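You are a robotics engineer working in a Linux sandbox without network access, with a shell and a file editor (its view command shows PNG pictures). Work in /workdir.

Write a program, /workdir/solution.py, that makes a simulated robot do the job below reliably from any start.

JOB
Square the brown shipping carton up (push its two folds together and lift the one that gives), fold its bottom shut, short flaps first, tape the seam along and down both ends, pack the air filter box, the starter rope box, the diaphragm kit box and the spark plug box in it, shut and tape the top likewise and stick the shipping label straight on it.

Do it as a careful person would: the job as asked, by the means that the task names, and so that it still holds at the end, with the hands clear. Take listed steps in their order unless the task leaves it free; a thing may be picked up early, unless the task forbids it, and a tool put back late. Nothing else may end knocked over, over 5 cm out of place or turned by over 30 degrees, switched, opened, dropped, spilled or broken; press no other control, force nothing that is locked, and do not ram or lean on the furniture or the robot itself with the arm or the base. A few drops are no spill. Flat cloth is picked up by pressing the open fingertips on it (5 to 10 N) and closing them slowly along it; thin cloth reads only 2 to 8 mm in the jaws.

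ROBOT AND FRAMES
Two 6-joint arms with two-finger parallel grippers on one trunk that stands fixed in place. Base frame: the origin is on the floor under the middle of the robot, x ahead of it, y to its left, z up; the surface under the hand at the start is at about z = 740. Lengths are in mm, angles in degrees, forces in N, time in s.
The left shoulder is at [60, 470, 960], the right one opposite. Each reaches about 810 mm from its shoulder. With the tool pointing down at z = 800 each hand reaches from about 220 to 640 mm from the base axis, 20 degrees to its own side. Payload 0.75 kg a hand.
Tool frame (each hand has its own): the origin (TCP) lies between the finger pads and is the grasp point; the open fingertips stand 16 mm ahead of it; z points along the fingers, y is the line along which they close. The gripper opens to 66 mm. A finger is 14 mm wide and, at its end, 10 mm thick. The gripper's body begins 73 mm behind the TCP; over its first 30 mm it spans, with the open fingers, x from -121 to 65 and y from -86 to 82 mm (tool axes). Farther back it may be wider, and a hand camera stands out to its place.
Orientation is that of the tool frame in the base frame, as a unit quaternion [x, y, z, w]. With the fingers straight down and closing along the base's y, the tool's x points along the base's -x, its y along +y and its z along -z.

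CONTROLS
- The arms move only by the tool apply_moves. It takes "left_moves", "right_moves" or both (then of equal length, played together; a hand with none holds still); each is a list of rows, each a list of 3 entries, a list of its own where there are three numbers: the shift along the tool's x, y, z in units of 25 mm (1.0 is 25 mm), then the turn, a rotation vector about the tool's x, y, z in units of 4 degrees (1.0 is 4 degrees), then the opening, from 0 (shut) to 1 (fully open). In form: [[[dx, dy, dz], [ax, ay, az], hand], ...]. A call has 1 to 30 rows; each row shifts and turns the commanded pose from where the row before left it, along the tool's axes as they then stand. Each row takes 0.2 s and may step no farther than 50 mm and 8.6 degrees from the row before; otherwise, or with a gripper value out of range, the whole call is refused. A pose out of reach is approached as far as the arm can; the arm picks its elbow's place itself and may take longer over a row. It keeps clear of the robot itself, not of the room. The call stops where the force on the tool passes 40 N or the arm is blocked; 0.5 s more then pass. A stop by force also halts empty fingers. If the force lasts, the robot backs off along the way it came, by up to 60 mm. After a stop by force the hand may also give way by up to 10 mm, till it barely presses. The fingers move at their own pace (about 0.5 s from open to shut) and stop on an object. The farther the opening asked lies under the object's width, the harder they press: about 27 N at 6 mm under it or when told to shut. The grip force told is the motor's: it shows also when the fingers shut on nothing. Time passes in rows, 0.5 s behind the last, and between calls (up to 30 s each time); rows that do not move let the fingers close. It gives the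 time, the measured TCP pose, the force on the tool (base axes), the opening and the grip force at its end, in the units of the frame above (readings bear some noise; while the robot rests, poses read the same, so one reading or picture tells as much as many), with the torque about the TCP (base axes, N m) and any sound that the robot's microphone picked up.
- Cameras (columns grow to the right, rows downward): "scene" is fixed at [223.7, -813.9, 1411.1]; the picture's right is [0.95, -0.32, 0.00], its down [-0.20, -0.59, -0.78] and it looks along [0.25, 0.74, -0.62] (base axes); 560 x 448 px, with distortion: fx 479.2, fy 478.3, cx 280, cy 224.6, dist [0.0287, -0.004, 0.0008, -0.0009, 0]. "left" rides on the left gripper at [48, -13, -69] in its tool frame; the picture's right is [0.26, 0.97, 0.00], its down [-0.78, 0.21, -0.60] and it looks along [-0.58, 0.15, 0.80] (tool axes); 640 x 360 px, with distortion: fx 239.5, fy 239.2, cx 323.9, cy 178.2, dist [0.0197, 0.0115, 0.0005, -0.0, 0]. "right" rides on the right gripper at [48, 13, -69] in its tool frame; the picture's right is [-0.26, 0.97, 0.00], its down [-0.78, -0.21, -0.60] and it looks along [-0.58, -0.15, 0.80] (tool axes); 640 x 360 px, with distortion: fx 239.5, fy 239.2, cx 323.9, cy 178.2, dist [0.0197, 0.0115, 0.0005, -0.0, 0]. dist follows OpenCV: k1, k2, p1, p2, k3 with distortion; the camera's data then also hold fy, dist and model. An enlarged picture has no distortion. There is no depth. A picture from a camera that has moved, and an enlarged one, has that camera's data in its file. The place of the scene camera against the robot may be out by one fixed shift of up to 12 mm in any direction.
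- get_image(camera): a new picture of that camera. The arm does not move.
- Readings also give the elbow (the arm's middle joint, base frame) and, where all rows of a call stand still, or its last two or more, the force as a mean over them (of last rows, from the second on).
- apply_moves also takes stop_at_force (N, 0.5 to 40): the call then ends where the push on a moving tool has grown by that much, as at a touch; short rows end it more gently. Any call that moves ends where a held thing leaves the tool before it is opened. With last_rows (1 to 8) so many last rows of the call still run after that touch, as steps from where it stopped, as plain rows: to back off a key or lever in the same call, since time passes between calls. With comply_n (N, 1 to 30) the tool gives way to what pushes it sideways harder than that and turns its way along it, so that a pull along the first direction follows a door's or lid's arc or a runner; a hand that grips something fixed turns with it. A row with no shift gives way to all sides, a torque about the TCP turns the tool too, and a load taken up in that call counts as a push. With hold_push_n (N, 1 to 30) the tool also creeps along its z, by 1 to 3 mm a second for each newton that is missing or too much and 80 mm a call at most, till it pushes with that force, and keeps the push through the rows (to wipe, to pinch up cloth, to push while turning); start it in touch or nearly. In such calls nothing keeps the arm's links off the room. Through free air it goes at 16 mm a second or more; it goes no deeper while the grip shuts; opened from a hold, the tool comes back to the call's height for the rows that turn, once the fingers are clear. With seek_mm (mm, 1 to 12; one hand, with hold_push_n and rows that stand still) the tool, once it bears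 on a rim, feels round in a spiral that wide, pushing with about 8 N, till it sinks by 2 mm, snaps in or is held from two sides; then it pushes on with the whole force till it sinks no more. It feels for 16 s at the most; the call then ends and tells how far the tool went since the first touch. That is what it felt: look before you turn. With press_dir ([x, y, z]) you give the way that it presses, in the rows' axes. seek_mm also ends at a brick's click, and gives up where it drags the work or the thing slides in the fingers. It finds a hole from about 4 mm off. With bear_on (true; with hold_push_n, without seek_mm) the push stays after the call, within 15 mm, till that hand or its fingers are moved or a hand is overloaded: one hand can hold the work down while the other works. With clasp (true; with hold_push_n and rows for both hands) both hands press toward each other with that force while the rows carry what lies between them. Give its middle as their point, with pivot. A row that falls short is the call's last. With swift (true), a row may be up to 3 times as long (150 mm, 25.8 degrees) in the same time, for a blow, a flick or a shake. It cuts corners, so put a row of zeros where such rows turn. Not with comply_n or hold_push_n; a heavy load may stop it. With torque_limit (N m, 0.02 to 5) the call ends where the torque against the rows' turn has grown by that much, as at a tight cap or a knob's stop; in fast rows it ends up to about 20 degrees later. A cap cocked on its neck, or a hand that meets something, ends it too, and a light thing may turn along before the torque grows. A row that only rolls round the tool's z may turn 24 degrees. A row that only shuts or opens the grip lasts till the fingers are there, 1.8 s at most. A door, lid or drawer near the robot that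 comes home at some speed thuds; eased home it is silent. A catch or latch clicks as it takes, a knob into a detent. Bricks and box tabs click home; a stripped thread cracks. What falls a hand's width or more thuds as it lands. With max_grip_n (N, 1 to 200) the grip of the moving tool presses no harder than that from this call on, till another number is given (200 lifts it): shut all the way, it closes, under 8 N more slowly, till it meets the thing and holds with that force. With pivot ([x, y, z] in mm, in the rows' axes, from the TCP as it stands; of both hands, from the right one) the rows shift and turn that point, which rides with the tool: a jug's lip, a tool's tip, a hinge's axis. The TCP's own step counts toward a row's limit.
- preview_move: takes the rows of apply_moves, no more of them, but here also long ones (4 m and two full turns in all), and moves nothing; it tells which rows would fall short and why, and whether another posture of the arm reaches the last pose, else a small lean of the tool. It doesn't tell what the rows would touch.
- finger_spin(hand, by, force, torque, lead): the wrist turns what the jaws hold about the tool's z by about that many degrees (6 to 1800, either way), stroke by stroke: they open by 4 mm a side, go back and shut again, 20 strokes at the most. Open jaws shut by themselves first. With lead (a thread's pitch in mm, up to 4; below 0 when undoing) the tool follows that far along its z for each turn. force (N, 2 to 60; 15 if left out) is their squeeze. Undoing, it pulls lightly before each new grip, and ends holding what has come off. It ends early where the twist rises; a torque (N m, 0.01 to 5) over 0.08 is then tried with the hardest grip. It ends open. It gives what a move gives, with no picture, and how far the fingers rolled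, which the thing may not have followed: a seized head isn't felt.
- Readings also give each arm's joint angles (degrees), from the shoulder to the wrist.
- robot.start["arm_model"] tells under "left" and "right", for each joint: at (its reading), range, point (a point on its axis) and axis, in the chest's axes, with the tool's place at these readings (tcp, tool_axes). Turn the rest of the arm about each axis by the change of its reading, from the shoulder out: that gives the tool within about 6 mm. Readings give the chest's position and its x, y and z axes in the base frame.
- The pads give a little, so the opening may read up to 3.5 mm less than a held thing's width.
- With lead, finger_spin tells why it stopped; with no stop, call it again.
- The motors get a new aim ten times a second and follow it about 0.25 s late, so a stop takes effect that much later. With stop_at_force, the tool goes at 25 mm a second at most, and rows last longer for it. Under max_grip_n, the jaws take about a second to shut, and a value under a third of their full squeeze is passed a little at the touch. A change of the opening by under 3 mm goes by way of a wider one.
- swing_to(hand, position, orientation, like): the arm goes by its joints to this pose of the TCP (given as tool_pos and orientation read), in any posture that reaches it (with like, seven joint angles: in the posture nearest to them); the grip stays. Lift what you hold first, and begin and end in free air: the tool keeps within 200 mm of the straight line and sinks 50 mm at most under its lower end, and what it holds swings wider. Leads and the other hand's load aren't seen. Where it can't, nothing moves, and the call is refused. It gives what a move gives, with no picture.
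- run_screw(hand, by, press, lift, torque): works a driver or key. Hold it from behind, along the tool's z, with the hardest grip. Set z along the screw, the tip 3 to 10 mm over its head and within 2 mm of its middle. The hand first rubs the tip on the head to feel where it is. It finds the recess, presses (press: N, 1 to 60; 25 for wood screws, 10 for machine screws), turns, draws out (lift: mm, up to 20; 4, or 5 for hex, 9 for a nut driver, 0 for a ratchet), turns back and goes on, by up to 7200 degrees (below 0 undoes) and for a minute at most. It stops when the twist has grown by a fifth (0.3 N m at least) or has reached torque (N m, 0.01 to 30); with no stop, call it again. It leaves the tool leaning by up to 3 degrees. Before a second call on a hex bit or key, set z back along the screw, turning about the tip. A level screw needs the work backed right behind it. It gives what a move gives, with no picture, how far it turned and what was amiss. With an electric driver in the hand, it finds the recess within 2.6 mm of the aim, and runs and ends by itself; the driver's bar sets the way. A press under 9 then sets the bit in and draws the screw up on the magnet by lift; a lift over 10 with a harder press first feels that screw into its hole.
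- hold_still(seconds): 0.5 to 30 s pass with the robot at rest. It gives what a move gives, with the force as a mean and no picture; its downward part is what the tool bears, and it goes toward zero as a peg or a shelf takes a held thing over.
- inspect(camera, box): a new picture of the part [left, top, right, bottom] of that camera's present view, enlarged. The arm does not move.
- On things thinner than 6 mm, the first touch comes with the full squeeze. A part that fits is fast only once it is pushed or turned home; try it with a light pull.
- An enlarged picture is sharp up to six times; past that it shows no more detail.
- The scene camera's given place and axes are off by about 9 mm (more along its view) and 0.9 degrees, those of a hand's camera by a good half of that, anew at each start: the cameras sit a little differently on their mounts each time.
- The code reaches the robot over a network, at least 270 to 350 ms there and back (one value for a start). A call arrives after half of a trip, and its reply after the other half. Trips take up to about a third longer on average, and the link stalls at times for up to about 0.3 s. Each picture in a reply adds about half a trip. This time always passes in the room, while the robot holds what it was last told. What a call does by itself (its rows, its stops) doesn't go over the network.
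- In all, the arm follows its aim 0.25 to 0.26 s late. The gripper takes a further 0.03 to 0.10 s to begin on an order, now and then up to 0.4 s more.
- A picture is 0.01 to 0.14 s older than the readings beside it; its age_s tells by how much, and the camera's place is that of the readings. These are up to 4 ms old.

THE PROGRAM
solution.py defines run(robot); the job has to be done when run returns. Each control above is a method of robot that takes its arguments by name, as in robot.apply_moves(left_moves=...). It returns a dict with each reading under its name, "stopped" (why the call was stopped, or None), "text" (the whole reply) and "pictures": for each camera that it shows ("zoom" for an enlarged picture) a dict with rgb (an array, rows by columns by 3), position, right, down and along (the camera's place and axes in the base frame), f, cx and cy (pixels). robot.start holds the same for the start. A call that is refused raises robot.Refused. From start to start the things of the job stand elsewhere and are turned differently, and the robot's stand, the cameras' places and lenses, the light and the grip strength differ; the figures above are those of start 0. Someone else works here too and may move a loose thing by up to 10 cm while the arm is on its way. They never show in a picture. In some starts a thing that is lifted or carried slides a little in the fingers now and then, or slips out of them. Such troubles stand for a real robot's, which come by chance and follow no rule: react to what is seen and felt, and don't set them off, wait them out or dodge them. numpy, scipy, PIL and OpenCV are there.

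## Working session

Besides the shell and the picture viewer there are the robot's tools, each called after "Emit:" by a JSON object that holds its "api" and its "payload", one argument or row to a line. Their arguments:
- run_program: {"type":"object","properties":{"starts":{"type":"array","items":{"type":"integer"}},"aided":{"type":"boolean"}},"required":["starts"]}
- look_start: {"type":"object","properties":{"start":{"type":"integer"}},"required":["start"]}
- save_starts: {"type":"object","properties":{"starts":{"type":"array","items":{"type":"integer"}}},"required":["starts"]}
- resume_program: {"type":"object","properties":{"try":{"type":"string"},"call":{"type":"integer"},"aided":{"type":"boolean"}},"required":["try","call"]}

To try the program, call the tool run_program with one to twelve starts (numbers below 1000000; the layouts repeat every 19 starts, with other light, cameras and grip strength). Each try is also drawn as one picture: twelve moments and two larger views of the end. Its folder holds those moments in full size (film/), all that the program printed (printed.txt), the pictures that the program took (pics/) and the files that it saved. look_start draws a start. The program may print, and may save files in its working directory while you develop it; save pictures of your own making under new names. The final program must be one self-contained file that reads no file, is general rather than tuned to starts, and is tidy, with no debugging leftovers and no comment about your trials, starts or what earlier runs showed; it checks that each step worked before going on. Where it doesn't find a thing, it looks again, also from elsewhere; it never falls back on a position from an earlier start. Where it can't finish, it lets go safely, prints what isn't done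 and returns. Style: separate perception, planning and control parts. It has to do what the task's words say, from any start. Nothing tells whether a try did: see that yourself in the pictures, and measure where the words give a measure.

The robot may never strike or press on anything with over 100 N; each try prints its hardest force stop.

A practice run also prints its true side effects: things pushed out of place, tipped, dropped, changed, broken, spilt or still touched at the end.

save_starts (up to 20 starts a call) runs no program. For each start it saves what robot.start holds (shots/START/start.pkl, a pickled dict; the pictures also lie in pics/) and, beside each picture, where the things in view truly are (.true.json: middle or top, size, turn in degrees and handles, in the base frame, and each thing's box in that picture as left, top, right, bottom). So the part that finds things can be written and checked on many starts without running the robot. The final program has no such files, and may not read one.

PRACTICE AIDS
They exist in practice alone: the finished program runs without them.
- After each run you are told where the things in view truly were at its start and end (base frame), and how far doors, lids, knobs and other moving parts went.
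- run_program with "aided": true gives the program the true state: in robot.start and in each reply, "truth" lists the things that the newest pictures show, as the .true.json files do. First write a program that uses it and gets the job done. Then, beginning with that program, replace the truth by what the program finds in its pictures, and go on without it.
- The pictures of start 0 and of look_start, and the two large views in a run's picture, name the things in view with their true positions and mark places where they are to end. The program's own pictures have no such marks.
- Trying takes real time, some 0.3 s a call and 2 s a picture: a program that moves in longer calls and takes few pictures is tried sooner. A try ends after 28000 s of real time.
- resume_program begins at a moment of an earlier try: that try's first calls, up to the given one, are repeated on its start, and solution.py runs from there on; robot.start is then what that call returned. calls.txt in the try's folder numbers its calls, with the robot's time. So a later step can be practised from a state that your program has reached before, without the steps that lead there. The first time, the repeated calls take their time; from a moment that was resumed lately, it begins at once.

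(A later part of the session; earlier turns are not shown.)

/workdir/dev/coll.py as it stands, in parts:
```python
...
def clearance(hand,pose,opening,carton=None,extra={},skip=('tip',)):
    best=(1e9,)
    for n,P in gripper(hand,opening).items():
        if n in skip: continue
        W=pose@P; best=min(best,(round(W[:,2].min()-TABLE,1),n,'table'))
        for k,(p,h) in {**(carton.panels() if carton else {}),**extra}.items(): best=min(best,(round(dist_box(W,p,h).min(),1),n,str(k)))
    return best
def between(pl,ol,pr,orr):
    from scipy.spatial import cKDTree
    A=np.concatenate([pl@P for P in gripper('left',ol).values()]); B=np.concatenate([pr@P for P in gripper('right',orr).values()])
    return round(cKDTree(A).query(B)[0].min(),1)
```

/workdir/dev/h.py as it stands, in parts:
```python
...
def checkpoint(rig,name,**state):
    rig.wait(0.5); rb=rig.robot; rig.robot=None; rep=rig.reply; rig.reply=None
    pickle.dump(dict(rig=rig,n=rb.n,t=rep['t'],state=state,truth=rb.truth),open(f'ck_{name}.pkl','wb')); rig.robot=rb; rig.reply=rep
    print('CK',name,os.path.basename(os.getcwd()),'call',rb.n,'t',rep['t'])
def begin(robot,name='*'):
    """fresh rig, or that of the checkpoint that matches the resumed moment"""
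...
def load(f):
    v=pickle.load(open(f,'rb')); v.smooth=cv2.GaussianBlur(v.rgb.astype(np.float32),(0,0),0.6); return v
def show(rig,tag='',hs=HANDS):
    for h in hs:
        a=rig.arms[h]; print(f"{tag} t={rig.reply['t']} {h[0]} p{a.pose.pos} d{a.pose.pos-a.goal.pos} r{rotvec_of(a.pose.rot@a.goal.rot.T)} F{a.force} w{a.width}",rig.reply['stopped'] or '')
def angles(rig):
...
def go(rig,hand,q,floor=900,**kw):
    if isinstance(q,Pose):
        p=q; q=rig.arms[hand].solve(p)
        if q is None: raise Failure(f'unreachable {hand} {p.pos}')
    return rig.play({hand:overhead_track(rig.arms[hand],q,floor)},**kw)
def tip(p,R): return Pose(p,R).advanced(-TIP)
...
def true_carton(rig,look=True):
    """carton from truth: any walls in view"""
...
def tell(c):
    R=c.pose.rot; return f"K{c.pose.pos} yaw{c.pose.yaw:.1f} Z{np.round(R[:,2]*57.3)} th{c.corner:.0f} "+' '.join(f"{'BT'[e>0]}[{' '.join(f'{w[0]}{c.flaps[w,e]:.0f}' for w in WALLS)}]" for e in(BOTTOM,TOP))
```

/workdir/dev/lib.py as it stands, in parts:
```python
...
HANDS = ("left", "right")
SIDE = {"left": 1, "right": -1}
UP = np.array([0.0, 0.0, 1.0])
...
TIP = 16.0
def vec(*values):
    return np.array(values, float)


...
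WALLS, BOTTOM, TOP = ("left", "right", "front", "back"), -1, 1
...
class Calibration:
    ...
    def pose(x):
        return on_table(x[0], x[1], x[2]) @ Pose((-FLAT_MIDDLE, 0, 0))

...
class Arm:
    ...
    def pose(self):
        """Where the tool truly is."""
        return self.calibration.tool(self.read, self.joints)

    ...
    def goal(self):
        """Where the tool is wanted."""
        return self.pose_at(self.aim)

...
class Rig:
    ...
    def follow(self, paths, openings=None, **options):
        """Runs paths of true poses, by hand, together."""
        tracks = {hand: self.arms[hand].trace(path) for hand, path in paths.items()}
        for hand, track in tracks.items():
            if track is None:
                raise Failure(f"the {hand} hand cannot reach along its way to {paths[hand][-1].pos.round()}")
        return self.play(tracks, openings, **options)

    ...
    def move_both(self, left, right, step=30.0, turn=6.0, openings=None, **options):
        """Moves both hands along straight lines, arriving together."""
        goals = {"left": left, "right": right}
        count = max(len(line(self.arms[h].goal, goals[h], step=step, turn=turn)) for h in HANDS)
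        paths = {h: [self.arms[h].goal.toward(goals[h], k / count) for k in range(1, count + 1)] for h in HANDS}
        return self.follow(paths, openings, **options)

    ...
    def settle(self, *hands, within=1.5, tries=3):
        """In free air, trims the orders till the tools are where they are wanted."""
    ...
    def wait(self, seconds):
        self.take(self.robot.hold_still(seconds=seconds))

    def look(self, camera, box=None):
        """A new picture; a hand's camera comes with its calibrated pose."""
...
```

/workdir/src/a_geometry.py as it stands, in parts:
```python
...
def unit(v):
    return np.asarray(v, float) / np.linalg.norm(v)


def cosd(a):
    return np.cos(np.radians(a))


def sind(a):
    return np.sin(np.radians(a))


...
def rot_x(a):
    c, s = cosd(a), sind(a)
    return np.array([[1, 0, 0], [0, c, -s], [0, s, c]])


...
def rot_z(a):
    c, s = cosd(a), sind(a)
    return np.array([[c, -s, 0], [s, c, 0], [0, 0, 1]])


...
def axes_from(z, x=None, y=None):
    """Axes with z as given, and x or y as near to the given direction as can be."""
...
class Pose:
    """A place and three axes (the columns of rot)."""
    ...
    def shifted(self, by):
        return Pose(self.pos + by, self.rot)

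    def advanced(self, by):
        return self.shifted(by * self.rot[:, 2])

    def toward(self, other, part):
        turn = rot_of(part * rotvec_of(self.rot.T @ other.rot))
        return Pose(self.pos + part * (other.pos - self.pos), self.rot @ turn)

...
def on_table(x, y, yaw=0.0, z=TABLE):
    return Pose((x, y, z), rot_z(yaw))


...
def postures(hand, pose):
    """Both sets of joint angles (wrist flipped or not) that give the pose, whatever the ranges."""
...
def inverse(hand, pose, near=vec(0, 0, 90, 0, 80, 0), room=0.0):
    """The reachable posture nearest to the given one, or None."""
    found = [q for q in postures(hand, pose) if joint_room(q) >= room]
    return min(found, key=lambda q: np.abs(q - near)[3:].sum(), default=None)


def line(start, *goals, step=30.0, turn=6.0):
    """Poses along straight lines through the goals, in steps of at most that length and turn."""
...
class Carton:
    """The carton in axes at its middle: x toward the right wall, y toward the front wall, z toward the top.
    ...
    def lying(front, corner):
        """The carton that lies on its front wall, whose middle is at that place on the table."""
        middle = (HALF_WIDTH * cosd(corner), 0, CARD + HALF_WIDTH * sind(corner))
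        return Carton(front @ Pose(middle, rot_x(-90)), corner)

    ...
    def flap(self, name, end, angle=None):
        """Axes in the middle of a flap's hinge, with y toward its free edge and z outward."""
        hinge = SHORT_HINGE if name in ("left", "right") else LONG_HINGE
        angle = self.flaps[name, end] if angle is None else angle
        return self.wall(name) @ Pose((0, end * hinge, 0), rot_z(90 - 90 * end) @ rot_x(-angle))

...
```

Emit:
{"api": "resume_program", "payload": {
  "try": "025_start14",
  "call": 77,
  "aided": true
}}

```text
start 14: the program ran to its end; ended at 226 s after 41 calls; force stops 0; side effects: none; picture: runs/027_start14/film.png
truly, at the start (base frame, mm): brown shipping carton middle [405.0, 55.0, 742.0], turned -90.0 degrees; air filter box middle [289.0, 320.0, 757.0], turned -90.0 degrees; brown shipping carton inside top [360.0, 55.0, 818.0], turned -90.0 degrees; starter rope box middle [523.0, 217.0, 755.0], turned -177.0 degrees; diaphragm kit box middle [615.0, 103.0, 751.0], turned -94.0 degrees; spark plug box middle [427.0, 308.0, 753.0], turned 22.0 degrees; shipping label middle [605.0, -170.0, 815.0], turned -90.0 degrees; brown shipping carton back bottom flap middle [316.0, -95.0, 751.0], turned to 0.0 degrees (shut 90.0, open 0.0); brown shipping carton back wall middle [405.0, -95.0, 751.0], turned to 178.0 degrees (shut 90.0, open 0.0); brown shipping carton back top flap middle [494.0, -95.0, 751.0], turned to 0.0 degrees (shut 90.0, open 0.0); brown shipping carton front bottom flap middle [316.0, 55.0, 742.0], turned to 0.0 degrees (shut 90.0, open 0.0); brown shipping carton left bottom flap middle [320.0, 90.0, 748.0], turned to 0.0 degrees (shut 90.0, open 0.0); brown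 shipping carton left wall middle [405.0, 90.0, 748.0], turned to 2.0 degrees (shut 90.0, open 0.0); brown shipping carton front top flap middle [494.0, 55.0, 742.0], turned to 0.0 degrees (shut 90.0, open 0.0); brown shipping carton left top flap middle [490.0, 90.0, 748.0], turned to 0.0 degrees (shut 90.0, open 0.0); red tape gun middle [449.0, -346.0, 769.0], turned 10.0 degrees
truly, at the end (base frame, mm): brown shipping carton middle [413.0, 50.0, 742.0], turned -90.0 degrees; air filter box middle [307.0, 460.0, 757.0], turned 1.0 degrees; starter rope box middle [539.0, 451.0, 755.0], turned -180.0 degrees; diaphragm kit box middle [615.0, 103.0, 751.0], turned -94.0 degrees; spark plug box middle [417.0, 490.0, 753.0], turned 1.0 degrees; shipping label middle [605.0, -170.0, 815.0], turned -90.0 degrees; brown shipping carton left wall middle [413.0, 140.0, 816.0], turned to 73.3 degrees (shut 90.0, open 0.0); brown shipping carton right wall middle [413.0, -83.0, 815.0], turned to 73.3 degrees (shut 90.0, open 0.0); brown shipping carton left bottom flap middle [328.0, 140.0, 816.0], turned to -0.0 degrees (shut 90.0, open 0.0); brown shipping carton left top flap middle [498.0, 140.0, 816.0], turned to 0.0 degrees (shut 90.0, open 0.0); brown shipping carton right bottom flap middle [328.0, -83.0, 815.0], turned to -0.0 degrees (shut 90.0, open 0.0); brown shipping carton right top flap middle [498.0, -83.0, 815.0], turned to 0.1 degrees (shut 90.0, open 0.0); brown shipping carton back wall middle [413.0, 7.0, 889.0], turned to 106.7 degrees (shut 90.0, open 0.0); brown shipping carton back bottom flap middle [324.0, 7.0, 889.0], turned to 0.0 degrees (shut 90.0, open 0.0); brown shipping carton front bottom flap middle [324.0, 50.0, 742.0], turned to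 0.8 degrees (shut 90.0, open 0.0); brown shipping carton back top flap middle [502.0, 7.0, 889.0], turned to 0.0 degrees (shut 90.0, open 0.0)
truly, parts that move: brown shipping carton back bottom flap turns from 90 (shut) to 0 (open) degrees: 0 at the start, 0 to 0 on the way, 0 at the end; brown shipping carton back wall turns from 90 (shut) to 0 (open) degrees: 178 at the start, 45 to 178 on the way, 106.7 at the end; brown shipping carton back top flap turns from 90 (shut) to 0 (open) degrees: 0 at the start, 0 to 0 on the way, 0 at the end; brown shipping carton front bottom flap turns from 90 (shut) to 0 (open) degrees: 0 at the start, 0 to 0.8 on the way, 0.8 at the end; brown shipping carton left bottom flap turns from 90 (shut) to 0 (open) degrees: 0 at the start, 0 to 0 on the way, -0 at the end; brown shipping carton left wall turns from 90 (shut) to 0 (open) degrees: 2 at the start, 2 to 135.1 on the way, 73.3 at the end; brown shipping carton front top flap turns from 90 (shut) to 0 (open) degrees: 0 at the start, 0 to 0.3 on the way, 0.3 at the end; brown shipping carton left top flap turns from 90 (shut) to 0 (open) degrees: 0 at the start, 0 to 0 on the way, 0 at the end
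resumed 025_start14/ck_near2.pkl
25 12 [-114.1    3.6][260.5   1. ] d374.7 rW=2 l  t0 | [-114.3    4.1][256.5  33.1] d371.9 rW=13   t0
25 8 [-114.9    3.4][260.6   0.9] d375.5 rW=2 l  t0 | [-114.8    4.2][258.7  31.9] d374.5 rW=2 l  t4
18 16 [-111.3    3.8][262.2   0.6] d373.6 rW=2 l  t0 | [-111.7    4.3][260.5  30.8] d373.1 rW=2 l  t5
32 16 [-108.7    3.9][264.3   2.6] d373.1 rW=2 l  t0 | [-109.2    4. ][260.1  33.7] d370.6 rW=14   t0
25 18 [-113.2    3.6][260.8   1.2] d374.0 rW=2 l  t0 | [-113.1    4.2][256.2  34.2] d370.6 rW=14   t0
20 [-69.1  -0.6  29.6] [249.   -0.1  55.6] [ 0.3 18.6  7.5] [  4.8 -10.    1. ] rW=23   c[408, 60, 742] y-90 t0
32 [-73.    0.1  37.1] [237.3   0.8  79.2] [-2.1 10.6  9.5] [ 3.7 -7.  -1.1] rW=34   c[410, 58, 743] y-90 t1
44 [-79.6   1.   44.4] [220.6   3.1  97.6] [-1.8  9.   9.1] [-0.6 -8.1  5.8] rW=43   c[411, 59, 743] y-90 t1
56 [-88.2   4.9  51.5] [202.    5.1 112.5] [0.5 8.  0.7] [-0.6 -8.4  3.5] rW=52   c[414, 62, 745] y-90 t2
88 [-118.8    4.9   64.7] [124.    5.7 146.3] [0.1 6.3 2.9] [-4.7 -8.6  8.4] rW=81   c[415, 68, 742] y-90 t0
120 [-143.2   -2.6   58.7] [ 46.6  -0.3 122.4] [-0.3  1.1  4.5] [-3.4 -6.4  3.4] rW=124  c[409, 48, 744] y-90 t1
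70 [-93.2   3.3  63.6] [164.1   0.8 133. ] [-1.4  1.1 -2.7] [ 5.   1.3 -3.2] rW=72   c[412, 52, 742] y-90 t0
rest K[412.   28.7 815.1] yaw-90.5 Z[57. -1.  0.] th72 B[l-0 r-0 f0 b0] T[l0 r0 f0 b0]
130 [-148.6    4.5   64.5] [ 33.4   5.1 108.5] [-4.6 -0.4 23.2] [ -7.4 -17.4   7.8] rW=135  c[415, 46, 750] y-89 t4
70 [-92.8   3.1  64.1] [162.9  -0.1 131.8] [-0.7  0.3 -3.7] [ 3.7  2.9 -3.8] rW=73   c[413, 50, 742] y-90 t0
rest K[412.8  28.5 815.5] yaw-89.9 Z[57.  0.  0.] th73 B[l-0 r-0 f0 b0] T[l0 r0 f0 b0]
140 [-161.7   17.7   65.8] [ 20.3  17.5 107.4] [-4.5 -0.3 33.3] [-12.1 -30.4  21.4] rW=135  c[430, 60, 750] y-89 t4
70 [-93.4   2.   61.8] [162.8   0.2 132.9] [-0.4  0.1 -3.2] [ 4.   1.4 -3.9] rW=73   c[413, 50, 742] y-90 t0
rest K[412.8  28.5 815.5] yaw-89.9 Z[57.  0.  0.] th73 B[l-0 r-0 f1 b0] T[l0 r0 f0 b0]
70 [-117.4    1.9   69. ] [186.8   0.7 124.4] [ 3.9 -1.  -4.8] [1.2 0.4 1.6] rW=73   c[413, 50, 742] y-90 t0
CK sq 027_start14 call 118 t 226.1
```

```bash
cd /workdir; cat > solution.py <<'EOF'
import sys; sys.path.insert(0,'/workdir/dev')
from h import *
def run(robot):
    rig,st=begin(robot,'sq'); F=st['flat']; OP=45
    F=on_table(413,52,-90)
    E,U,T=vec(0,OP/2,TIP),vec(0,-OP/2-6,TIP),vec(0,0,TIP)
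    def onwall(s,th,r,off): return vec(s*110+r*cosd(th)+s*off*sind(th),0,3.5+r*sind(th)-s*off*cosd(th))
    def L(th,back=0):
        p=np.interp(th,(0,16,55,135),(68,64,35,26)); R=axes_from((cosd(p),0,-sind(p)),x=(0,-1,0))
        return F@Pose(onwall(-1,th,np.interp(th,(55,135),(58,70)),3.5+back),R)@Pose(-U)
    def R(th,back=0,lean=25):
        lean=np.interp(th,(16,70),(lean,70)); Q=axes_from((-sind(lean),0,-cosd(lean)),x=(1,0,0))
        r=np.interp(th,(0,20,50),(152,152,138)); off=np.interp(th,(0,20,50,90,120),(2,4,7,5.5,4.5))
        return F@tip(onwall(1,th,r,off+back),Q)
    def squeeze(th,f,dl=0,dr=0):
        d=F.rot@unit((220+150*cosd(th),0,150*sind(th))); rig.left.push=(E if th<=55 else U,f*d*(1,1,0)-dl*UP); rig.right.push=(T,-f*d-dr*UP)
    def both(ths,back=0):
        rig.follow({'left':[L(t,back) for t in ths],'right':[R(t,back) for t in ths]})
    rig.look('scene'); both([73])
    for dwell in (0,5,20):
        squeeze(125,4); both(list(range(75,126,5))); 
        if dwell: rig.wait(dwell)
        print(dwell,rig.left.force,rig.right.force,angles(rig)[:6],angles(rig)[-24:])
        rig.left.push=rig.right.push=None
        both(list(range(123,94,-3))); rig.follow({'left':[L(95,b) for b in np.arange(1,16)],'right':[R(95,b) for b in np.arange(1,16)*3]}); c=true_carton(rig); print('rest',tell(c))
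        rig.wait(10); c=true_carton(rig); print('rest',tell(c))
        if dwell<20: F=on_table(413,rig.robot.truth['carton']['centre'][1],-90); both([80],3)
    checkpoint(rig,'sq2',flat=F)
    # flip
    def clasp(hand,K,back=0,at=35):
        s=SIDE[hand]; return K@tip((-s*(113.5+back),-at,0),axes_from((s,0,0),x=(0,0,1)))
    K=c.pose
    rig.move_both(clasp('left',K,25),clasp('right',K,25),openings={'left':40,'right':40}); rig.settle(*HANDS)
    rig.move_both(clasp('left',K,2),clasp('right',K,2),step=10)
    def press(K,f):
        for h in HANDS: rig.arms[h].push=(T,SIDE[h]*f*K.rot[:,0])
    press(K,12); rig.move_both(clasp('left',K),clasp('right',K)); print('clasp',tell(true_carton(rig)),rig.left.force,rig.right.force)
    G=Pose((420,10,740+127+2),rot_z(-90)@rot_x(180))
    path=line(K,K.shifted(UP*85),G.shifted(UP*30),G.shifted(UP*8),step=20,turn=6)
    rig.follow({h:[clasp(h,k) for k in path] for h in HANDS}); print('air',tell(true_carton(rig)),rig.left.force,rig.right.force); show(rig)
    rig.move_both(clasp('left',G),clasp('right',G),step=4); print('down',tell(true_carton(rig)))
    press(G,0); rig.move_both(clasp('left',G,3),clasp('right',G,3)); rig.left.push=rig.right.push=None
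    rig.move_both(clasp('left',G,30),clasp('right',G,30),step=10); print('free',tell(true_carton(rig)))
    checkpoint(rig,'up',flat=F)
EOF
cd dev; python3 dry.py 027_start14 sq 2>&1 | tail -12
```

```text
  File "/workdir/dev/dry.py", line 30, in <module>
    m=Mock(d['rig'],d['t'],d['truth']); runpy.run_path('/workdir/solution.py')['run'](m); print('dry ok, t',round(m.t-d['t']),'call',d['n'])
                                        ~~~~~~~~~~~~~~~~~~~~~~~~~~~~~~~~~~~~~~~~~~~~~^^^
  File "/workdir/solution.py", line 33, in run
    rig.move_both(clasp('left',K,25),clasp('right',K,25),openings={'left':40,'right':40}); rig.settle(*HANDS)
    ~~~~~~~~~~~~~^^^^^^^^^^^^^^^^^^^^^^^^^^^^^^^^^^^^^^^^^^^^^^^^^^^^^^^^^^^^^^^^^^^^^^^^
  File "/workdir/dev/lib.py", line 682, in move_both
    return self.follow(paths, openings, **options)
           ~~~~~~~~~~~^^^^^^^^^^^^^^^^^^^^^^^^^^^^
  File "/workdir/dev/lib.py", line 669, in follow
    raise Failure(f"the {hand} hand cannot reach along its way to {paths[hand][-1].pos.round()}")
lib.Failure: the right hand cannot reach along its way to [ 418. -120.  855.]
```

```bash
cd /workdir/dev; cat > t20.py <<'EOF'
from h import *
K=Carton.lying(on_table(413,50,-90),85).pose
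G=Pose((420,10,740+127+2),rot_z(-90)@rot_x(180))
for xd in((0,0,1),(0,1,0)):
  for hand in HANDS:
    s=SIDE[hand]
    for k in (K,K.toward(G,.5),G):
        print(xd,hand,*postures(hand,k@tip((-s*113.5,-35,0),axes_from((s,0,0),x=xd))))
d=pickle.load(open('/workdir/runs/027_start14/ck_sq.pkl','rb')); print([a.aim for a in d['rig'].arms.values()])
EOF
python3 t20.py
```

```text
(0, 0, 1) left [ 15.4  44.7 113.2 104.3  84.3 111.4] [ 15.4  44.7 113.2 -75.7 -84.3 -68.6]
(0, 0, 1) left [ 16.7  44.7 106.5 104.7  82.1 162.8] [ 16.7  44.7 106.5 -75.3 -82.1 -17.2]
(0, 0, 1) left [  18.3   46.3  101.9  105.7   80.5 -149.5] [ 18.3  46.3 101.9 -74.3 -80.5  30.5]
(0, 0, 1) right [ 27.6  47.3 105.5 114.9  77.8 114.6] [ 27.6  47.3 105.5 -65.1 -77.8 -65.4]
(0, 0, 1) right [ 23.7  46.5 101.8 110.5  77.8 164.5] [ 23.7  46.5 101.8 -69.5 -77.8 -15.5]
(0, 0, 1) right [  20.9   47.   100.1  107.8   78.8 -148.9] [ 20.9  47.  100.1 -72.2 -78.8  31.1]
(0, 1, 0) left [  15.4   44.7  113.2  104.3   84.3 -158.6] [ 15.4  44.7 113.2 -75.7 -84.3  21.4]
(0, 1, 0) left [  16.7   44.7  106.5  104.7   82.1 -107.2] [ 16.7  44.7 106.5 -75.3 -82.1  72.8]
(0, 1, 0) left [ 18.3  46.3 101.9 105.7  80.5 -59.5] [ 18.3  46.3 101.9 -74.3 -80.5 120.5]
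(0, 1, 0) right [  27.6   47.3  105.5  114.9   77.8 -155.4] [ 27.6  47.3 105.5 -65.1 -77.8  24.6]
(0, 1, 0) right [  23.7   46.5  101.8  110.5   77.8 -105.5] [ 23.7  46.5 101.8 -69.5 -77.8  74.5]
(0, 1, 0) right [ 20.9  47.  100.1 107.8  78.8 -58.9] [ 20.9  47.  100.1 -72.2 -78.8 121.1]
[array([ 16.8,  35.8, 116.6,  86.9,  53.8, -56.5]), array([  21.4,   30.3,  117. ,   97.2,   61.5, -145.2])]
```

```bash
cd /workdir; sed -i 's/axes_from((s,0,0),x=(0,0,1)))/axes_from((s,0,0),x=(0,1,0)))/' solution.py; cd dev; python3 dry.py 027_start14 sq 2>&1 | tail -2
```

```text
CK up 000_start14 call 158 t 332.3
dry ok, t 106 call 118
```

Emit:
{"api": "resume_program", "payload": {
  "try": "027_start14",
  "call": 118,
  "aided": true
}}

```text
start 14: the program ran to its end; ended at 341 s after 38 calls; force stops 0; side effects: none; picture: runs/028_start14/film.png
truly, at the start (base frame, mm): brown shipping carton middle [405.0, 55.0, 742.0], turned -90.0 degrees; air filter box middle [289.0, 320.0, 757.0], turned -90.0 degrees; brown shipping carton inside top [360.0, 55.0, 818.0], turned -90.0 degrees; starter rope box middle [523.0, 217.0, 755.0], turned -177.0 degrees; diaphragm kit box middle [615.0, 103.0, 751.0], turned -94.0 degrees; spark plug box middle [427.0, 308.0, 753.0], turned 22.0 degrees; shipping label middle [605.0, -170.0, 815.0], turned -90.0 degrees; brown shipping carton back bottom flap middle [316.0, -95.0, 751.0], turned to 0.0 degrees (shut 90.0, open 0.0); brown shipping carton back wall middle [405.0, -95.0, 751.0], turned to 178.0 degrees (shut 90.0, open 0.0); brown shipping carton back top flap middle [494.0, -95.0, 751.0], turned to 0.0 degrees (shut 90.0, open 0.0); brown shipping carton front bottom flap middle [316.0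, 55.0, 742.0], turned to 0.0 degrees (shut 90.0, open 0.0); brown shipping carton left bottom flap middle [320.0, 90.0, 748.0], turned to 0.0 degrees (shut 90.0, open 0.0); brown shipping carton left wall middle [405.0, 90.0, 748.0], turned to 2.0 degrees (shut 90.0, open 0.0); brown shipping carton front top flap middle [494.0, 55.0, 742.0], turned to 0.0 degrees (shut 90.0, open 0.0); brown shipping carton left top flap middle [490.0, 90.0, 748.0], turned to 0.0 degrees (shut 90.0, open 0.0); red tape gun middle [449.0, -346.0, 769.0], turned 10.0 degrees
truly, at the end (base frame, mm): brown shipping carton middle [343.0, 15.0, 866.0], turned -91.0 degrees; air filter box middle [307.0, 460.0, 757.0], turned 1.0 degrees; starter rope box middle [539.0, 451.0, 755.0], turned -180.0 degrees; diaphragm kit box middle [615.0, 103.0, 751.0], turned -94.0 degrees; spark plug box middle [417.0, 490.0, 753.0], turned 1.0 degrees; shipping label middle [605.0, -170.0, 815.0], turned -90.0 degrees; brown shipping carton left wall middle [422.0, 126.0, 866.0], turned to 90.7 degrees (shut 90.0, open 0.0); brown shipping carton right wall middle [417.0, -98.0, 866.0], turned to 90.7 degrees (shut 90.0, open 0.0); brown shipping carton left bottom flap middle [422.0, 126.0, 951.0], turned to -0.0 degrees (shut 90.0, open 0.0); brown shipping carton right bottom flap middle [417.0, -98.0, 951.0], turned to -0.0 degrees (shut 90.0, open 0.0); brown shipping carton left top flap middle [422.0, 126.0, 782.0], turned to 0.0 degrees (shut 90.0, open 0.0); brown shipping carton right top flap middle [417.0, -98.0, 782.0], turned to -0.0 degrees (shut 90.0, open 0.0); brown shipping carton back wall middle [497.0, 14.0, 866.0], turned to 89.3 degrees (shut 90.0, open 0.0); brown shipping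 carton back bottom flap middle [497.0, 14.0, 955.0], turned to 0.0 degrees (shut 90.0, open 0.0); brown shipping carton back top flap middle [497.0, 14.0, 778.0], turned to 0.0 degrees (shut 90.0, open 0.0); label feeder middle [631.0, -170.0, 777.0], turned -90.0 degrees
truly, parts that move: brown shipping carton back bottom flap turns from 90 (shut) to 0 (open) degrees: 0 at the start, 0 to 0 on the way, 0 at the end; brown shipping carton back wall turns from 90 (shut) to 0 (open) degrees: 178 at the start, 45 to 178 on the way, 89.3 at the end; brown shipping carton back top flap turns from 90 (shut) to 0 (open) degrees: 0 at the start, 0 to 0 on the way, 0 at the end; brown shipping carton front bottom flap turns from 90 (shut) to 0 (open) degrees: 0 at the start, 0 to 0.8 on the way, 0.8 at the end; brown shipping carton left bottom flap turns from 90 (shut) to 0 (open) degrees: 0 at the start, 0 to 0 on the way, -0 at the end; brown shipping carton left wall turns from 90 (shut) to 0 (open) degrees: 2 at the start, 2 to 135.1 on the way, 90.7 at the end; brown shipping carton front top flap turns from 90 (shut) to 0 (open) degrees: 0 at the start, 0 to 0.4 on the way, 0.4 at the end; brown shipping carton left top flap turns from 90 (shut) to 0 (open) degrees: 0 at the start, 0 to 0 on the way, 0 at the end
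resumed 027_start14/ck_sq.pkl
0 [-0.1  1.8  0.4] [-3.6 -6.2  2.4] rW=128  c[416, 51, 745] y-88 t2
rest K[416.   43.3 818.2] yaw-89.5 Z[57.  1.  0.] th84 B[l-0 r-0 f1 b0] T[l0 r-0 f0 b0]
rest K[416.   43.3 818.2] yaw-89.5 Z[57.  1.  0.] th84 B[l-0 r-0 f1 b0] T[l0 r-0 f0 b0]
5 [0.7 1.9 3.7] [-3.1 -6.   2.4] rW=129  c[419, 49, 746] y-88 t1
rest K[418.   42.2 818.2] yaw-89.5 Z[57.  0.  0.] th84 B[l-0 r-0 f1 b0] T[l0 r-0 f0 b0]
rest K[418.   42.2 818.2] yaw-89.5 Z[57.  0.  0.] th84 B[l-0 r-0 f1 b0] T[l0 r-0 f0 b0]
20 [0.1 2.4 3.9] [-2.4 -4.9  1.8] rW=130  c[416, 49, 746] y-89 t2
rest K[420.1  42.1 818.5] yaw-89.4 Z[57.  1. -0.] th84 B[l-0 r-0 f1 b0] T[l0 r-0 f0 b0]
rest K[420.1  42.1 818.5] yaw-89.4 Z[57.  1. -0.] th84 B[l-0 r-0 f1 b0] T[l0 r-0 f0 b0]
CK sq2 028_start14 call 143 t 321.2
clasp K[421.6  44.  818.5] yaw-89.1 Z[57.  1.  0.] th89 B[l-0 r-0 f1 b0] T[l0 r-0 f0 b0] [-4.2 12.8  2.9] [ -1.6 -12.3   2. ]
air K[420.   14.6 877.9] yaw-92.1 Z[  0.  -0. -57.] th93 B[l-0 r-0 f1 b0] T[l0 r-0 f0 b0] [-4.5 13.7  2.6] [ -5.4 -12.7   2. ]
 t=334.5 l p[458.7 143.  877.9] d[3.7 3.5 0.9] r[-0.   0.1  0.7] F[-4.5 13.7  2.6] w40.4 
 t=334.5 r p[ 450.5 -117.   875.2] d[-4.5  2.5 -1.8] r[-0.1  0.2  0.7] F[ -5.4 -12.7   2. ] w39.9 
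down K[419.9  14.1 870.2] yaw-92.0 Z[  0.  -0. -57.] th93 B[l-0 r-0 f1 b0] T[l0 r-0 f0 b0]
free K[419.8  14.2 866.4] yaw-91.2 Z[  0.  -0. -57.] th91 B[l-0 r-0 f1 b0] T[l0 r-0 f0 b0]
CK up 028_start14 call 156 t 340.9
```

```bash
cd /workdir/dev; cat > t21.py <<'EOF'
from h import *
from coll import *
K=Pose((420,14,866.4),rot_z(-91)@rot_x(180)); end=BOTTOM
def short(c,hand,a,r,lean,u=0):
    s=SIDE[hand]; X=c.pose.rot[:,0]; R=axes_from(s*X*sind(lean)-UP*cosd(lean),x=np.cross(X,UP))
    return tip(c.flap(hand,end,a)@(0,r,5.5)-u*R[:,0],R)
for a,r in((0,62),(45,62),(90,55),(110,40),(125,32),(135,28)):
  for lean in(15,25):
    c=Carton(K,90,{('left',end):a,('right',end):a}); P={h:short(c,h,a,r,lean,12) for h in HANDS}
    print(a,r,lean,[clearance(h,P[h],0,c,skip=('tip','finger')) for h in HANDS][0],clearance('left',P['left'],0,c),between(P['left'],0,P['right'],0),inverse('left',P['left']),inverse('right',P['right']))
def long(c,hand,wall,a,r,lean,u=0):
    s=SIDE[hand]; X=c.pose.rot[:,0]; R=axes_from(s*X*sind(lean)-UP*cosd(lean),x=s*X)
    return tip(c.flap(wall,end,a)@(0,r,5.5)-u*s*X,R)
for a,r in((0,62),(45,60),(90,50)):
  for lean in(40,50):
    c=Carton(K,90,{('left',end):90,('right',end):90,('front',end):a,('back',end):a}); P={h:long(c,h,w,a,r,lean,5) for h,w in zip(HANDS,('front','back'))}
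    print(a,r,lean,[clearance(h,P[h],0,c,skip=('tip','finger')) for h in HANDS][0],clearance('left',P['left'],0,c),between(P['left'],0,P['right'],0),inverse('left',P['left']),inverse('right',P['right']))
EOF
python3 t21.py | sed 's/np.float64//g'
```

```text
0 62 15 ((69.3), 'cam', "('left', -1)") ((-0.3), 'finger', "('left', -1)") 126.0 [37.1 22.9 72.8 12.5 75.7 33.9] [40.1 25.6 68.5 11.6 76.2 39.3]
0 62 25 ((70.7), 'cam', "('left', -1)") ((0.9), 'finger', "('left', -1)") 164.7 [33.4 19.2 81.  22.7 67.5 25.9] [36.8 21.2 78.  21.4 66.5 31.7]
45 62 15 ((49.3), 'cam', "('front', -1)") ((9.7), 'finger', "('left', -1)") 35.1 [41.3 29.4 65.1 11.7 76.1 38.4] [43.9 33.1 58.8 10.8 77.7 43.6]
45 62 25 ((44.1), 'cam', "('front', -1)") ((12.0), 'finger', "('left', -1)") 73.8 [38.  24.9 74.8 21.6 66.2 30.7] [41.  27.7 70.3 20.1 66.1 36.4]
90 55 15 ((19.3), 'cam', "('front', -1)") ((13.0), 'finger', "('left', -1)") 5.0 [42.6 32.8 67.3 11.9 70.2 38.5] [45.1 36.6 60.7 10.9 72.  43.7]
90 55 25 ((19.0), 'cam', "('front', -1)") ((10.9), 'finger', "('left', -1)") 43.7 [39.5 28.7 76.9 22.4 60.2 29.7] [42.3 31.5 72.  20.7 60.4 35.5]
110 40 15 ((19.0), 'cam', "('front', -1)") ((8.5), 'finger', "('left', -1)") 36.1 [41.2 31.3 72.7 12.4 66.7 36.2] [43.9 34.6 67.  11.4 68.1 41.6]
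110 40 25 ((19.0), 'cam', "('front', -1)") ((6.0), 'finger', "('left', -1)") 74.8 [38.  27.7 81.4 23.6 57.6 26.6] [41.  30.2 77.1 21.9 57.4 32.5]
125 32 15 ((18.9), 'd405', "('back', -1)") ((4.7), 'finger', "('left', -1)") 56.3 [40.3 30.2 75.5 12.7 65.1 34.9] [43.1 33.3 70.3 11.7 66.3 40.3]
125 32 25 ((19.0), 'cam', "('front', -1)") ((2.1), 'finger', "('left', -1)") 95.0 [37.  26.9 83.7 24.2 56.5 24.8] [40.1 29.2 79.8 22.6 56.1 30.8]
135 28 15 ((18.3), 'd405', "('back', -1)") ((2.1), 'finger', "('left', -1)") 67.6 [39.8 29.7 76.9 12.9 64.5 34.2] [42.6 32.6 71.9 11.9 65.5 39.6]
135 28 25 ((19.0), 'cam', "('front', -1)") ((-0.5), 'finger', "('left', -1)") 106.3 [36.4 26.5 84.9 24.5 56.1 23.9] [39.5 28.7 81.2 22.9 55.5 29.9]
0 62 40 ((38.9), 'd405', "('front', -1)") ((1.6), 'finger', "('front', -1)") 77.1 [ 48.   14.5  93.2  36.8  47.1 117.5] [ 37.6  45.5  41.3  32.5  69.  123.3]
0 62 50 ((25.4), 'rail', "('front', -1)") ((1.6), 'finger', "('front', -1)") 102.8 [ 45.4  12.9 100.9  55.8  41.4  98.8] [ 35.4  40.7  55.3  46.1  58.8 110.6]
45 60 40 ((43.2), 'd405', "('front', -1)") ((-0.3), 'finger', "('front', -1)") 42.0 [ 43.9  21.1  86.3  38.1  49.7 113.6] [ 40.6  35.9  61.6  34.3  58.4 119.6]
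45 60 50 ((30.8), 'rail', "('back', -1)") ((-1.4), 'finger', "('front', -1)") 57.9 [41.3 19.7 93.9 56.2 44.7 96. ] [ 38.4  33.2  71.5  49.9  50.7 105. ]
90 50 40 ((52.7), 'd405', "('front', -1)") ((6.9), 'finger', "('front', -1)") 20.8 [ 42.9  25.4  87.7  41.7  46.  107.7] [ 41.5  35.9  69.7  37.3  51.4 114.7]
90 50 50 ((39.0), 'd405', 'left') ((4.3), 'finger', "('front', -1)") 38.9 [40.3 24.6 94.6 61.3 42.5 88.4] [39.2 34.2 78.1 55.1 45.5 97.6]
```

```bash
cd /workdir; cat > solution.py <<'EOF'
import sys; sys.path.insert(0,'/workdir/dev')
from h import *
def run(robot):
    rig,st=begin(robot,'up'); F=st['flat']; end=BOTTOM
    c=true_carton(rig); X=c.pose.rot[:,0]
    def short(hand,a,up=0):
        s=SIDE[hand]; lean=np.interp(a,(90,135),(25,18)); R=axes_from(s*X*sind(lean)-UP*cosd(lean),x=np.cross(X,UP))
        r=np.interp(a,(0,45,90,110,135),(62,62,52,40,30))
        return tip(c.flap(hand,end,a)@(0,r,6)-10*R[:,0]+up*UP,R)
    def long(hand,a,up=0):
        s=SIDE[hand]; lean=48; R=axes_from(s*X*sind(lean)-UP*cosd(lean),x=s*X)
        return tip(c.flap('front' if s>0 else 'back',end,a)@(0,np.interp(a,(0,45,90),(64,62,50)),7)-5*s*X+up*UP,R)
    def both(f,angs,up=0): return rig.follow({h:[f(h,a,up) for a in angs] for h in HANDS})
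    rig.move_both(rig.left.goal.advanced(-30).shifted(UP*120),rig.right.goal.advanced(-30).shifted(UP*120))
    for h in HANDS: go(rig,h,short(h,-15,40),1020,openings={h:0})
    rig.settle(*HANDS); rig.move_both(short('left',-15),short('right',-15),step=15)
    for lo,top in ((-10,100),(50,120),(60,135)):
        print(both(short,np.arange(lo,top+1,10)),both(short,[top]),tell(true_carton(rig)),rig.left.force,rig.right.force)
        both(short,np.arange(top,39,-10)); print('rest',tell(true_carton(rig)))
    rig.move_both(short('left',40,50),short('right',40,50))
    checkpoint(rig,'shorts',flat=F)
    c=true_carton(rig); X=c.pose.rot[:,0]
    rig.move_both(*[long(h,-15,40).shifted(-SIDE[h]*X*40) for h in HANDS]); rig.move_both(*[long(h,-15,40) for h in HANDS]); rig.settle(*HANDS)
    rig.move_both(*[long(h,-15) for h in HANDS],step=15)
    print(both(long,np.arange(-10,41,10)),tell(true_carton(rig)),rig.left.force,rig.right.force)
    print(both(long,np.arange(50,91,10)),tell(true_carton(rig)),rig.left.force,rig.right.force)
    print(both(long,[94]),tell(true_carton(rig)),rig.left.force,rig.right.force)
    both(long,np.arange(90,19,-10)); print('rest',tell(true_carton(rig)))
    rig.move_both(*[long(h,20,40).shifted(-SIDE[h]*X*60) for h in HANDS]); print('rest',tell(true_carton(rig)))
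    checkpoint(rig,'longs',flat=F)
EOF
cd dev; python3 dry.py 028_start14 up 2>&1 | tail -2
```

```text
CK longs 000_start14 call 199 t 394.1
dry ok, t 53 call 156
```

Emit:
{"api": "resume_program", "payload": {
  "try": "028_start14",
  "call": 156,
  "aided": true
}}

```text
start 14: the program ran to its end; ended at 403 s after 43 calls; force stops 0; side effects: none; picture: runs/029_start14/film.png
truly, at the start (base frame, mm): brown shipping carton middle [405.0, 55.0, 742.0], turned -90.0 degrees; air filter box middle [289.0, 320.0, 757.0], turned -90.0 degrees; brown shipping carton inside top [360.0, 55.0, 818.0], turned -90.0 degrees; starter rope box middle [523.0, 217.0, 755.0], turned -177.0 degrees; diaphragm kit box middle [615.0, 103.0, 751.0], turned -94.0 degrees; spark plug box middle [427.0, 308.0, 753.0], turned 22.0 degrees; shipping label middle [605.0, -170.0, 815.0], turned -90.0 degrees; brown shipping carton back bottom flap middle [316.0, -95.0, 751.0], turned to 0.0 degrees (shut 90.0, open 0.0); brown shipping carton back wall middle [405.0, -95.0, 751.0], turned to 178.0 degrees (shut 90.0, open 0.0); brown shipping carton back top flap middle [494.0, -95.0, 751.0], turned to 0.0 degrees (shut 90.0, open 0.0); brown shipping carton front bottom flap middle [316.0, 55.0, 742.0], turned to 0.0 degrees (shut 90.0, open 0.0); brown shipping carton left bottom flap middle [320.0, 90.0, 748.0], turned to 0.0 degrees (shut 90.0, open 0.0); brown shipping carton left wall middle [405.0, 90.0, 748.0], turned to 2.0 degrees (shut 90.0, open 0.0); brown shipping carton front top flap middle [494.0, 55.0, 742.0], turned to 0.0 degrees (shut 90.0, open 0.0); brown shipping carton left top flap middle [490.0, 90.0, 748.0], turned to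 0.0 degrees (shut 90.0, open 0.0); red tape gun middle [449.0, -346.0, 769.0], turned 10.0 degrees
truly, at the end (base frame, mm): brown shipping carton middle [378.0, 15.0, 866.0], turned -107.0 degrees; air filter box middle [307.0, 460.0, 757.0], turned 1.0 degrees; brown shipping carton inside top [451.0, -8.0, 911.0], turned -107.0 degrees; starter rope box middle [539.0, 451.0, 755.0], turned -180.0 degrees; diaphragm kit box middle [615.0, 103.0, 751.0], turned -94.0 degrees; spark plug box middle [417.0, 490.0, 753.0], turned 1.0 degrees; brown shipping carton front bottom flap middle [379.0, 14.0, 955.0], turned to 1.5 degrees (shut 90.0, open 0.0); brown shipping carton back bottom flap middle [522.0, -35.0, 955.0], turned to 1.4 degrees (shut 90.0, open 0.0); brown shipping carton left bottom flap middle [472.0, 64.0, 928.0], turned to 66.6 degrees (shut 90.0, open 0.0); brown shipping carton right bottom flap middle [429.0, -84.0, 929.0], turned to 66.1 degrees (shut 90.0, open 0.0); brown shipping carton back wall middle [523.0, -35.0, 866.0], turned to 92.0 degrees (shut 90.0, open 0.0); brown shipping carton left wall middle [483.0, 97.0, 866.0], turned to 88.0 degrees (shut 90.0, open 0.0); brown shipping carton front top flap middle [377.0, 15.0, 778.0], turned to -1.3 degrees (shut 90.0, open 0.0); brown shipping carton back top flap middle [522.0, -35.0, 778.0], turned to 1.5 degrees (shut 90.0, open 0.0); label feeder middle [631.0, -170.0, 777.0], turned -90.0 degrees; brown shipping carton left top flap middle [483.0, 97.0, 782.0], turned to 0.0 degrees (shut 90.0, open 0.0)
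truly, parts that move: brown shipping carton back bottom flap turns from 90 (shut) to 0 (open) degrees: 0 at the start, -1.9 to 6.7 on the way, 1.4 at the end; brown shipping carton back wall turns from 90 (shut) to 0 (open) degrees: 178 at the start, 50.5 to 178 on the way, 92 at the end; brown shipping carton back top flap turns from 90 (shut) to 0 (open) degrees: 0 at the start, -2.2 to 11 on the way, 1.5 at the end; brown shipping carton front bottom flap turns from 90 (shut) to 0 (open) degrees: 0 at the start, 0 to 6.8 on the way, 1.5 at the end; brown shipping carton left bottom flap turns from 90 (shut) to 0 (open) degrees: 0 at the start, 0 to 119.4 on the way, 66.6 at the end; brown shipping carton left wall turns from 90 (shut) to 0 (open) degrees: 2 at the start, 2 to 129.5 on the way, 88 at the end; brown shipping carton front top flap turns from 90 (shut) to 0 (open) degrees: 0 at the start, -5.4 to 0.5 on the way, -1.3 at the end; brown shipping carton left top flap turns from 90 (shut) to 0 (open) degrees: 0 at the start, 0 to 0 on the way, 0 at the end
resumed 028_start14/ck_up.pkl
None None K[415.4  16.  866.1] yaw-91.1 Z[  0.   0. -57.] th89 B[l94 r92 f1 b0] T[l0 r-0 f0 b-2] [ 3.1 -5.7  5.7] [-1.5  0.9  3.4]
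rest K[421.6  16.5 866.4] yaw-91.0 Z[  0.   0. -57.] th89 B[l49 r48 f1 b0] T[l0 r-0 f0 b2]
None None K[418.8  16.1 866.2] yaw-91.3 Z[  0.   0. -57.] th89 B[l108 r108 f1 b0] T[l0 r-0 f0 b-1] [ 1.  -6.   3.5] [-4.5 -0.6  1.9]
rest K[423.9  16.  866.4] yaw-91.2 Z[ -0.   0. -57.] th88 B[l59 r58 f1 b0] T[l0 r-0 f0 b2]
None None K[419.7  15.5 866.2] yaw-91.4 Z[  0.   0. -57.] th88 B[l119 r118 f1 b0] T[l0 r-0 f0 b-0] [ 0.5 -5.5  3.7] [0.7 5.8 3.5]
rest K[426.5  16.  866.4] yaw-91.3 Z[  0.  -0. -57.] th88 B[l67 r66 f1 b0] T[l0 r-0 f0 b2]
CK shorts 029_start14 call 181 t 379.8
None K[443.5  -6.4 866.4] yaw-106.0 Z[ -0.   0. -57.] th90 B[l67 r66 f7 b7] T[l0 r-0 f-0 b1] [-15.4   9.5   6.9] [19.8  1.2  4. ]
stopped in row 5 (right hand): the arm was blocked (hand on something outside); the commanded pose is now the measured one K[454.1 -13.4 866.2] yaw-107.7 Z[ -0.   0. -57.] th90 B[l67 r66 f7 b5] T[l0 r-0 f-4 b7] [-2.4  2.7  3. ] [-1.2 -0.1  1.2]
None K[461.6 -16.1 865.7] yaw-107.0 Z[ -0.   0. -57.] th90 B[l67 r66 f4 b-2] T[l0 r-0 f-5 b11] [ 1.1  0.1 13.5] [-2.1 -7.4 19.1]
rest K[450.5 -10.1 866.4] yaw-107.0 Z[ -0.  -0. -57.] th88 B[l67 r66 f2 b1] T[l0 r-0 f-1 b2]
rest K[450.5 -10.1 866.4] yaw-107.0 Z[ -0.   0. -57.] th88 B[l67 r66 f2 b1] T[l0 r-0 f-1 b2]
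CK longs 029_start14 call 199 t 402.8
```

```bash
cd /workdir; cat > solution.py <<'EOF'
import sys; sys.path.insert(0,'/workdir/dev')
from h import *
def run(robot):
    rig,st=begin(robot,'shorts'); F=st['flat']; end=BOTTOM
    c=true_carton(rig); X=c.pose.rot[:,0]
    def short(hand,a,up=0):
        s=SIDE[hand]; lean=np.interp(a,(90,135),(25,13)); R=axes_from(s*X*sind(lean)-UP*cosd(lean),x=np.cross(X,UP))
        r=np.interp(a,(0,45,90,110,135),(62,62,52,40,31))
        return tip(c.flap(hand,end,a)@(0,r,2)-10*R[:,0]-5*s*R[:,1]+up*UP,R)
    def long(hand,a,up=0):
        s=SIDE[hand]; lean=48; R=axes_from(s*X*sind(lean)-UP*cosd(lean),x=s*X)
        return tip(c.flap('front' if s>0 else 'back',end,a)@(0,np.interp(a,(0,45,90),(64,62,50)),7)-0*s*X+up*UP,R)
    def both(f,angs,up=0): return rig.follow({h:[f(h,a,up) for a in angs] for h in HANDS})
    rig.move_both(short('left',55),short('right',55),step=15)
    for lo,top in ((60,140),(70,155)):
        print(both(short,np.arange(lo,top+1,10)),both(short,[top]),tell(true_carton(rig)),rig.left.force,rig.right.force)
        both(short,np.arange(top,69,-10)); print('rest',tell(true_carton(rig)))
    rig.move_both(short('left',70,80),short('right',70,80))
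    checkpoint(rig,'shorts2',flat=F)
    c=true_carton(rig); X=c.pose.rot[:,0]
    rig.move_both(*[long(h,-15,40).shifted(-SIDE[h]*X*40) for h in HANDS]); rig.move_both(*[long(h,-15,40) for h in HANDS]); rig.settle(*HANDS)
    rig.move_both(*[long(h,-15) for h in HANDS],step=15)
    for angs in((-10,0,10,20),(25,30),(35,40)):
        print(both(long,angs),tell(true_carton(rig)),rig.left.force,rig.right.force)
    if rig.robot.truth['back bottom flap']['now']<25: return
    print(both(long,np.arange(50,91,10)),tell(true_carton(rig)),rig.left.force,rig.right.force)
    print(both(long,[96]),tell(true_carton(rig)),rig.left.force,rig.right.force)
    both(long,np.arange(90,19,-10)); print('rest',tell(true_carton(rig)))
    rig.move_both(*[long(h,20,40).shifted(-SIDE[h]*X*60) for h in HANDS]); print('rest',tell(true_carton(rig)))
    checkpoint(rig,'longs',flat=F)
EOF
cd dev; python3 dry.py 029_start14 shorts 2>&1 | tail -2
```

```text
None K[425.8  15.1 866.7] yaw-90.8 Z[ -1.  -0. -57.] th88 B[l67 r66 f1 b0] T[l0 r-0 f0 b2] [0. 0. 0.] [0. 0. 0.]
dry ok, t 30 call 181
```

Emit:
{"api": "resume_program", "payload": {
  "try": "029_start14",
  "call": 181,
  "aided": true
}}

```text
start 14: the program ran to its end; ended at 416 s after 27 calls; force stops 0; side effects: parcel back bottom is still touched; parcel front bottom is still touched; picture: runs/030_start14/film.png
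truly, at the start (base frame, mm): brown shipping carton middle [405.0, 55.0, 742.0], turned -90.0 degrees; air filter box middle [289.0, 320.0, 757.0], turned -90.0 degrees; brown shipping carton inside top [360.0, 55.0, 818.0], turned -90.0 degrees; starter rope box middle [523.0, 217.0, 755.0], turned -177.0 degrees; diaphragm kit box middle [615.0, 103.0, 751.0], turned -94.0 degrees; spark plug box middle [427.0, 308.0, 753.0], turned 22.0 degrees; shipping label middle [605.0, -170.0, 815.0], turned -90.0 degrees; brown shipping carton back bottom flap middle [316.0, -95.0, 751.0], turned to 0.0 degrees (shut 90.0, open 0.0); brown shipping carton back wall middle [405.0, -95.0, 751.0], turned to 178.0 degrees (shut 90.0, open 0.0); brown shipping carton back top flap middle [494.0, -95.0, 751.0], turned to 0.0 degrees (shut 90.0, open 0.0); brown shipping carton front bottom flap middle [316.0, 55.0, 742.0], turned to 0.0 degrees (shut 90.0, open 0.0); brown shipping carton left bottom flap middle [320.0, 90.0, 748.0], turned to 0.0 degrees (shut 90.0, open 0.0); brown shipping carton left wall middle [405.0, 90.0, 748.0], turned to 2.0 degrees (shut 90.0, open 0.0); brown shipping carton front top flap middle [494.0, 55.0, 742.0], turned to 0.0 degrees (shut 90.0, open 0.0); brown shipping carton left top flap middle [490.0, 90.0, 748.0], turned to 0.0 degrees (shut 90.0, open 0.0); red tape gun middle [449.0, -346.0, 769.0], turned 10.0 degrees
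truly, at the end (base frame, mm): brown shipping carton middle [359.0, 10.0, 866.0], turned -96.0 degrees; air filter box middle [307.0, 460.0, 757.0], turned 1.0 degrees; starter rope box middle [539.0, 451.0, 755.0], turned -180.0 degrees; diaphragm kit box middle [615.0, 103.0, 751.0], turned -94.0 degrees; spark plug box middle [417.0, 490.0, 753.0], turned 1.0 degrees; shipping label middle [605.0, -170.0, 815.0], turned -90.0 degrees; brown shipping carton front bottom flap middle [368.0, 9.0, 954.0], turned to 13.6 degrees (shut 90.0, open 0.0); brown shipping carton back bottom flap middle [503.0, -5.0, 954.0], turned to 13.5 degrees (shut 90.0, open 0.0); brown shipping carton left bottom flap middle [443.0, 76.0, 921.0], turned to 77.9 degrees (shut 90.0, open 0.0); brown shipping carton right bottom flap middle [428.0, -72.0, 921.0], turned to 78.2 degrees (shut 90.0, open 0.0); brown shipping carton back wall middle [512.0, -6.0, 866.0], turned to 90.1 degrees (shut 90.0, open 0.0); brown shipping carton left wall middle [447.0, 113.0, 866.0], turned to 89.9 degrees (shut 90.0, open 0.0); brown shipping carton right wall middle [424.0, -109.0, 866.0], turned to 89.9 degrees (shut 90.0, open 0.0); brown shipping carton front top flap middle [359.0, 10.0, 778.0], turned to -0.1 degrees (shut 90.0, open 0.0); brown shipping carton back top flap middle [511.0, -6.0, 778.0], turned to 1.3 degrees (shut 90.0, open 0.0); brown shipping carton left top flap middle [447.0, 113.0, 782.0], turned to 0.0 degrees (shut 90.0, open 0.0)
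truly, parts that move: brown shipping carton back bottom flap turns from 90 (shut) to 0 (open) degrees: 0 at the start, 0 to 13.5 on the way, 13.5 at the end; brown shipping carton back wall turns from 90 (shut) to 0 (open) degrees: 178 at the start, 89.4 to 178 on the way, 90.1 at the end; brown shipping carton back top flap turns from 90 (shut) to 0 (open) degrees: 0 at the start, -0.2 to 1.9 on the way, 1.3 at the end; brown shipping carton front bottom flap turns from 90 (shut) to 0 (open) degrees: 0 at the start, 0 to 13.6 on the way, 13.6 at the end; brown shipping carton left bottom flap turns from 90 (shut) to 0 (open) degrees: 0 at the start, 0 to 132.6 on the way, 77.9 at the end; brown shipping carton left wall turns from 90 (shut) to 0 (open) degrees: 2 at the start, 2 to 90.6 on the way, 89.9 at the end; brown shipping carton front top flap turns from 90 (shut) to 0 (open) degrees: 0 at the start, -0.3 to 8 on the way, -0.1 at the end; brown shipping carton left top flap turns from 90 (shut) to 0 (open) degrees: 0 at the start, 0 to 0 on the way, 0 at the end
resumed 029_start14/ck_shorts.pkl
None None K[419.5  17.5 866.3] yaw-91.2 Z[  0.   0. -57.] th88 B[l126 r127 f1 b0] T[l0 r-0 f-0 b-0] [-0.2 -5.6  2.3] [0.2 4.7 2.1]
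rest K[428.3  18.5 866.3] yaw-91.5 Z[ -0.   0. -57.] th88 B[l76 r73 f1 b0] T[l0 r-0 f-0 b-0]
None None K[420.5  18.5 866.3] yaw-91.7 Z[  0.  -0. -57.] th87 B[l133 r134 f1 b0] T[l0 r-0 f-0 b-0] [ 4.8 -9.5 -0.8] [ 6.6 11.9  0.1]
rest K[429.5  18.8 866.3] yaw-91.7 Z[  0.   0. -57.] th88 B[l81 r78 f1 b0] T[l0 r-0 f-0 b2]
CK shorts2 030_start14 call 195 t 399.4
None K[433.4  10.8 866.5] yaw-94.5 Z[  0.   0. -57.] th89 B[l77 r78 f10 b11] T[l0 r-0 f-0 b1] [-7.5  4.   1.7] [13.9  7.4 -0.2]
None K[434.7   6.6 866.4] yaw-95.7 Z[ -0.  -0. -57.] th90 B[l78 r78 f13 b13] T[l0 r-0 f-0 b1] [-11.3   5.8   4.2] [15.9  6.2  1.1]
None K[435.5   2.1 866.4] yaw-95.9 Z[  0.   0. -57.] th90 B[l78 r78 f14 b14] T[l0 r-0 f-0 b1] [-14.    7.7   8.5] [17.1  5.1  2.5]
```

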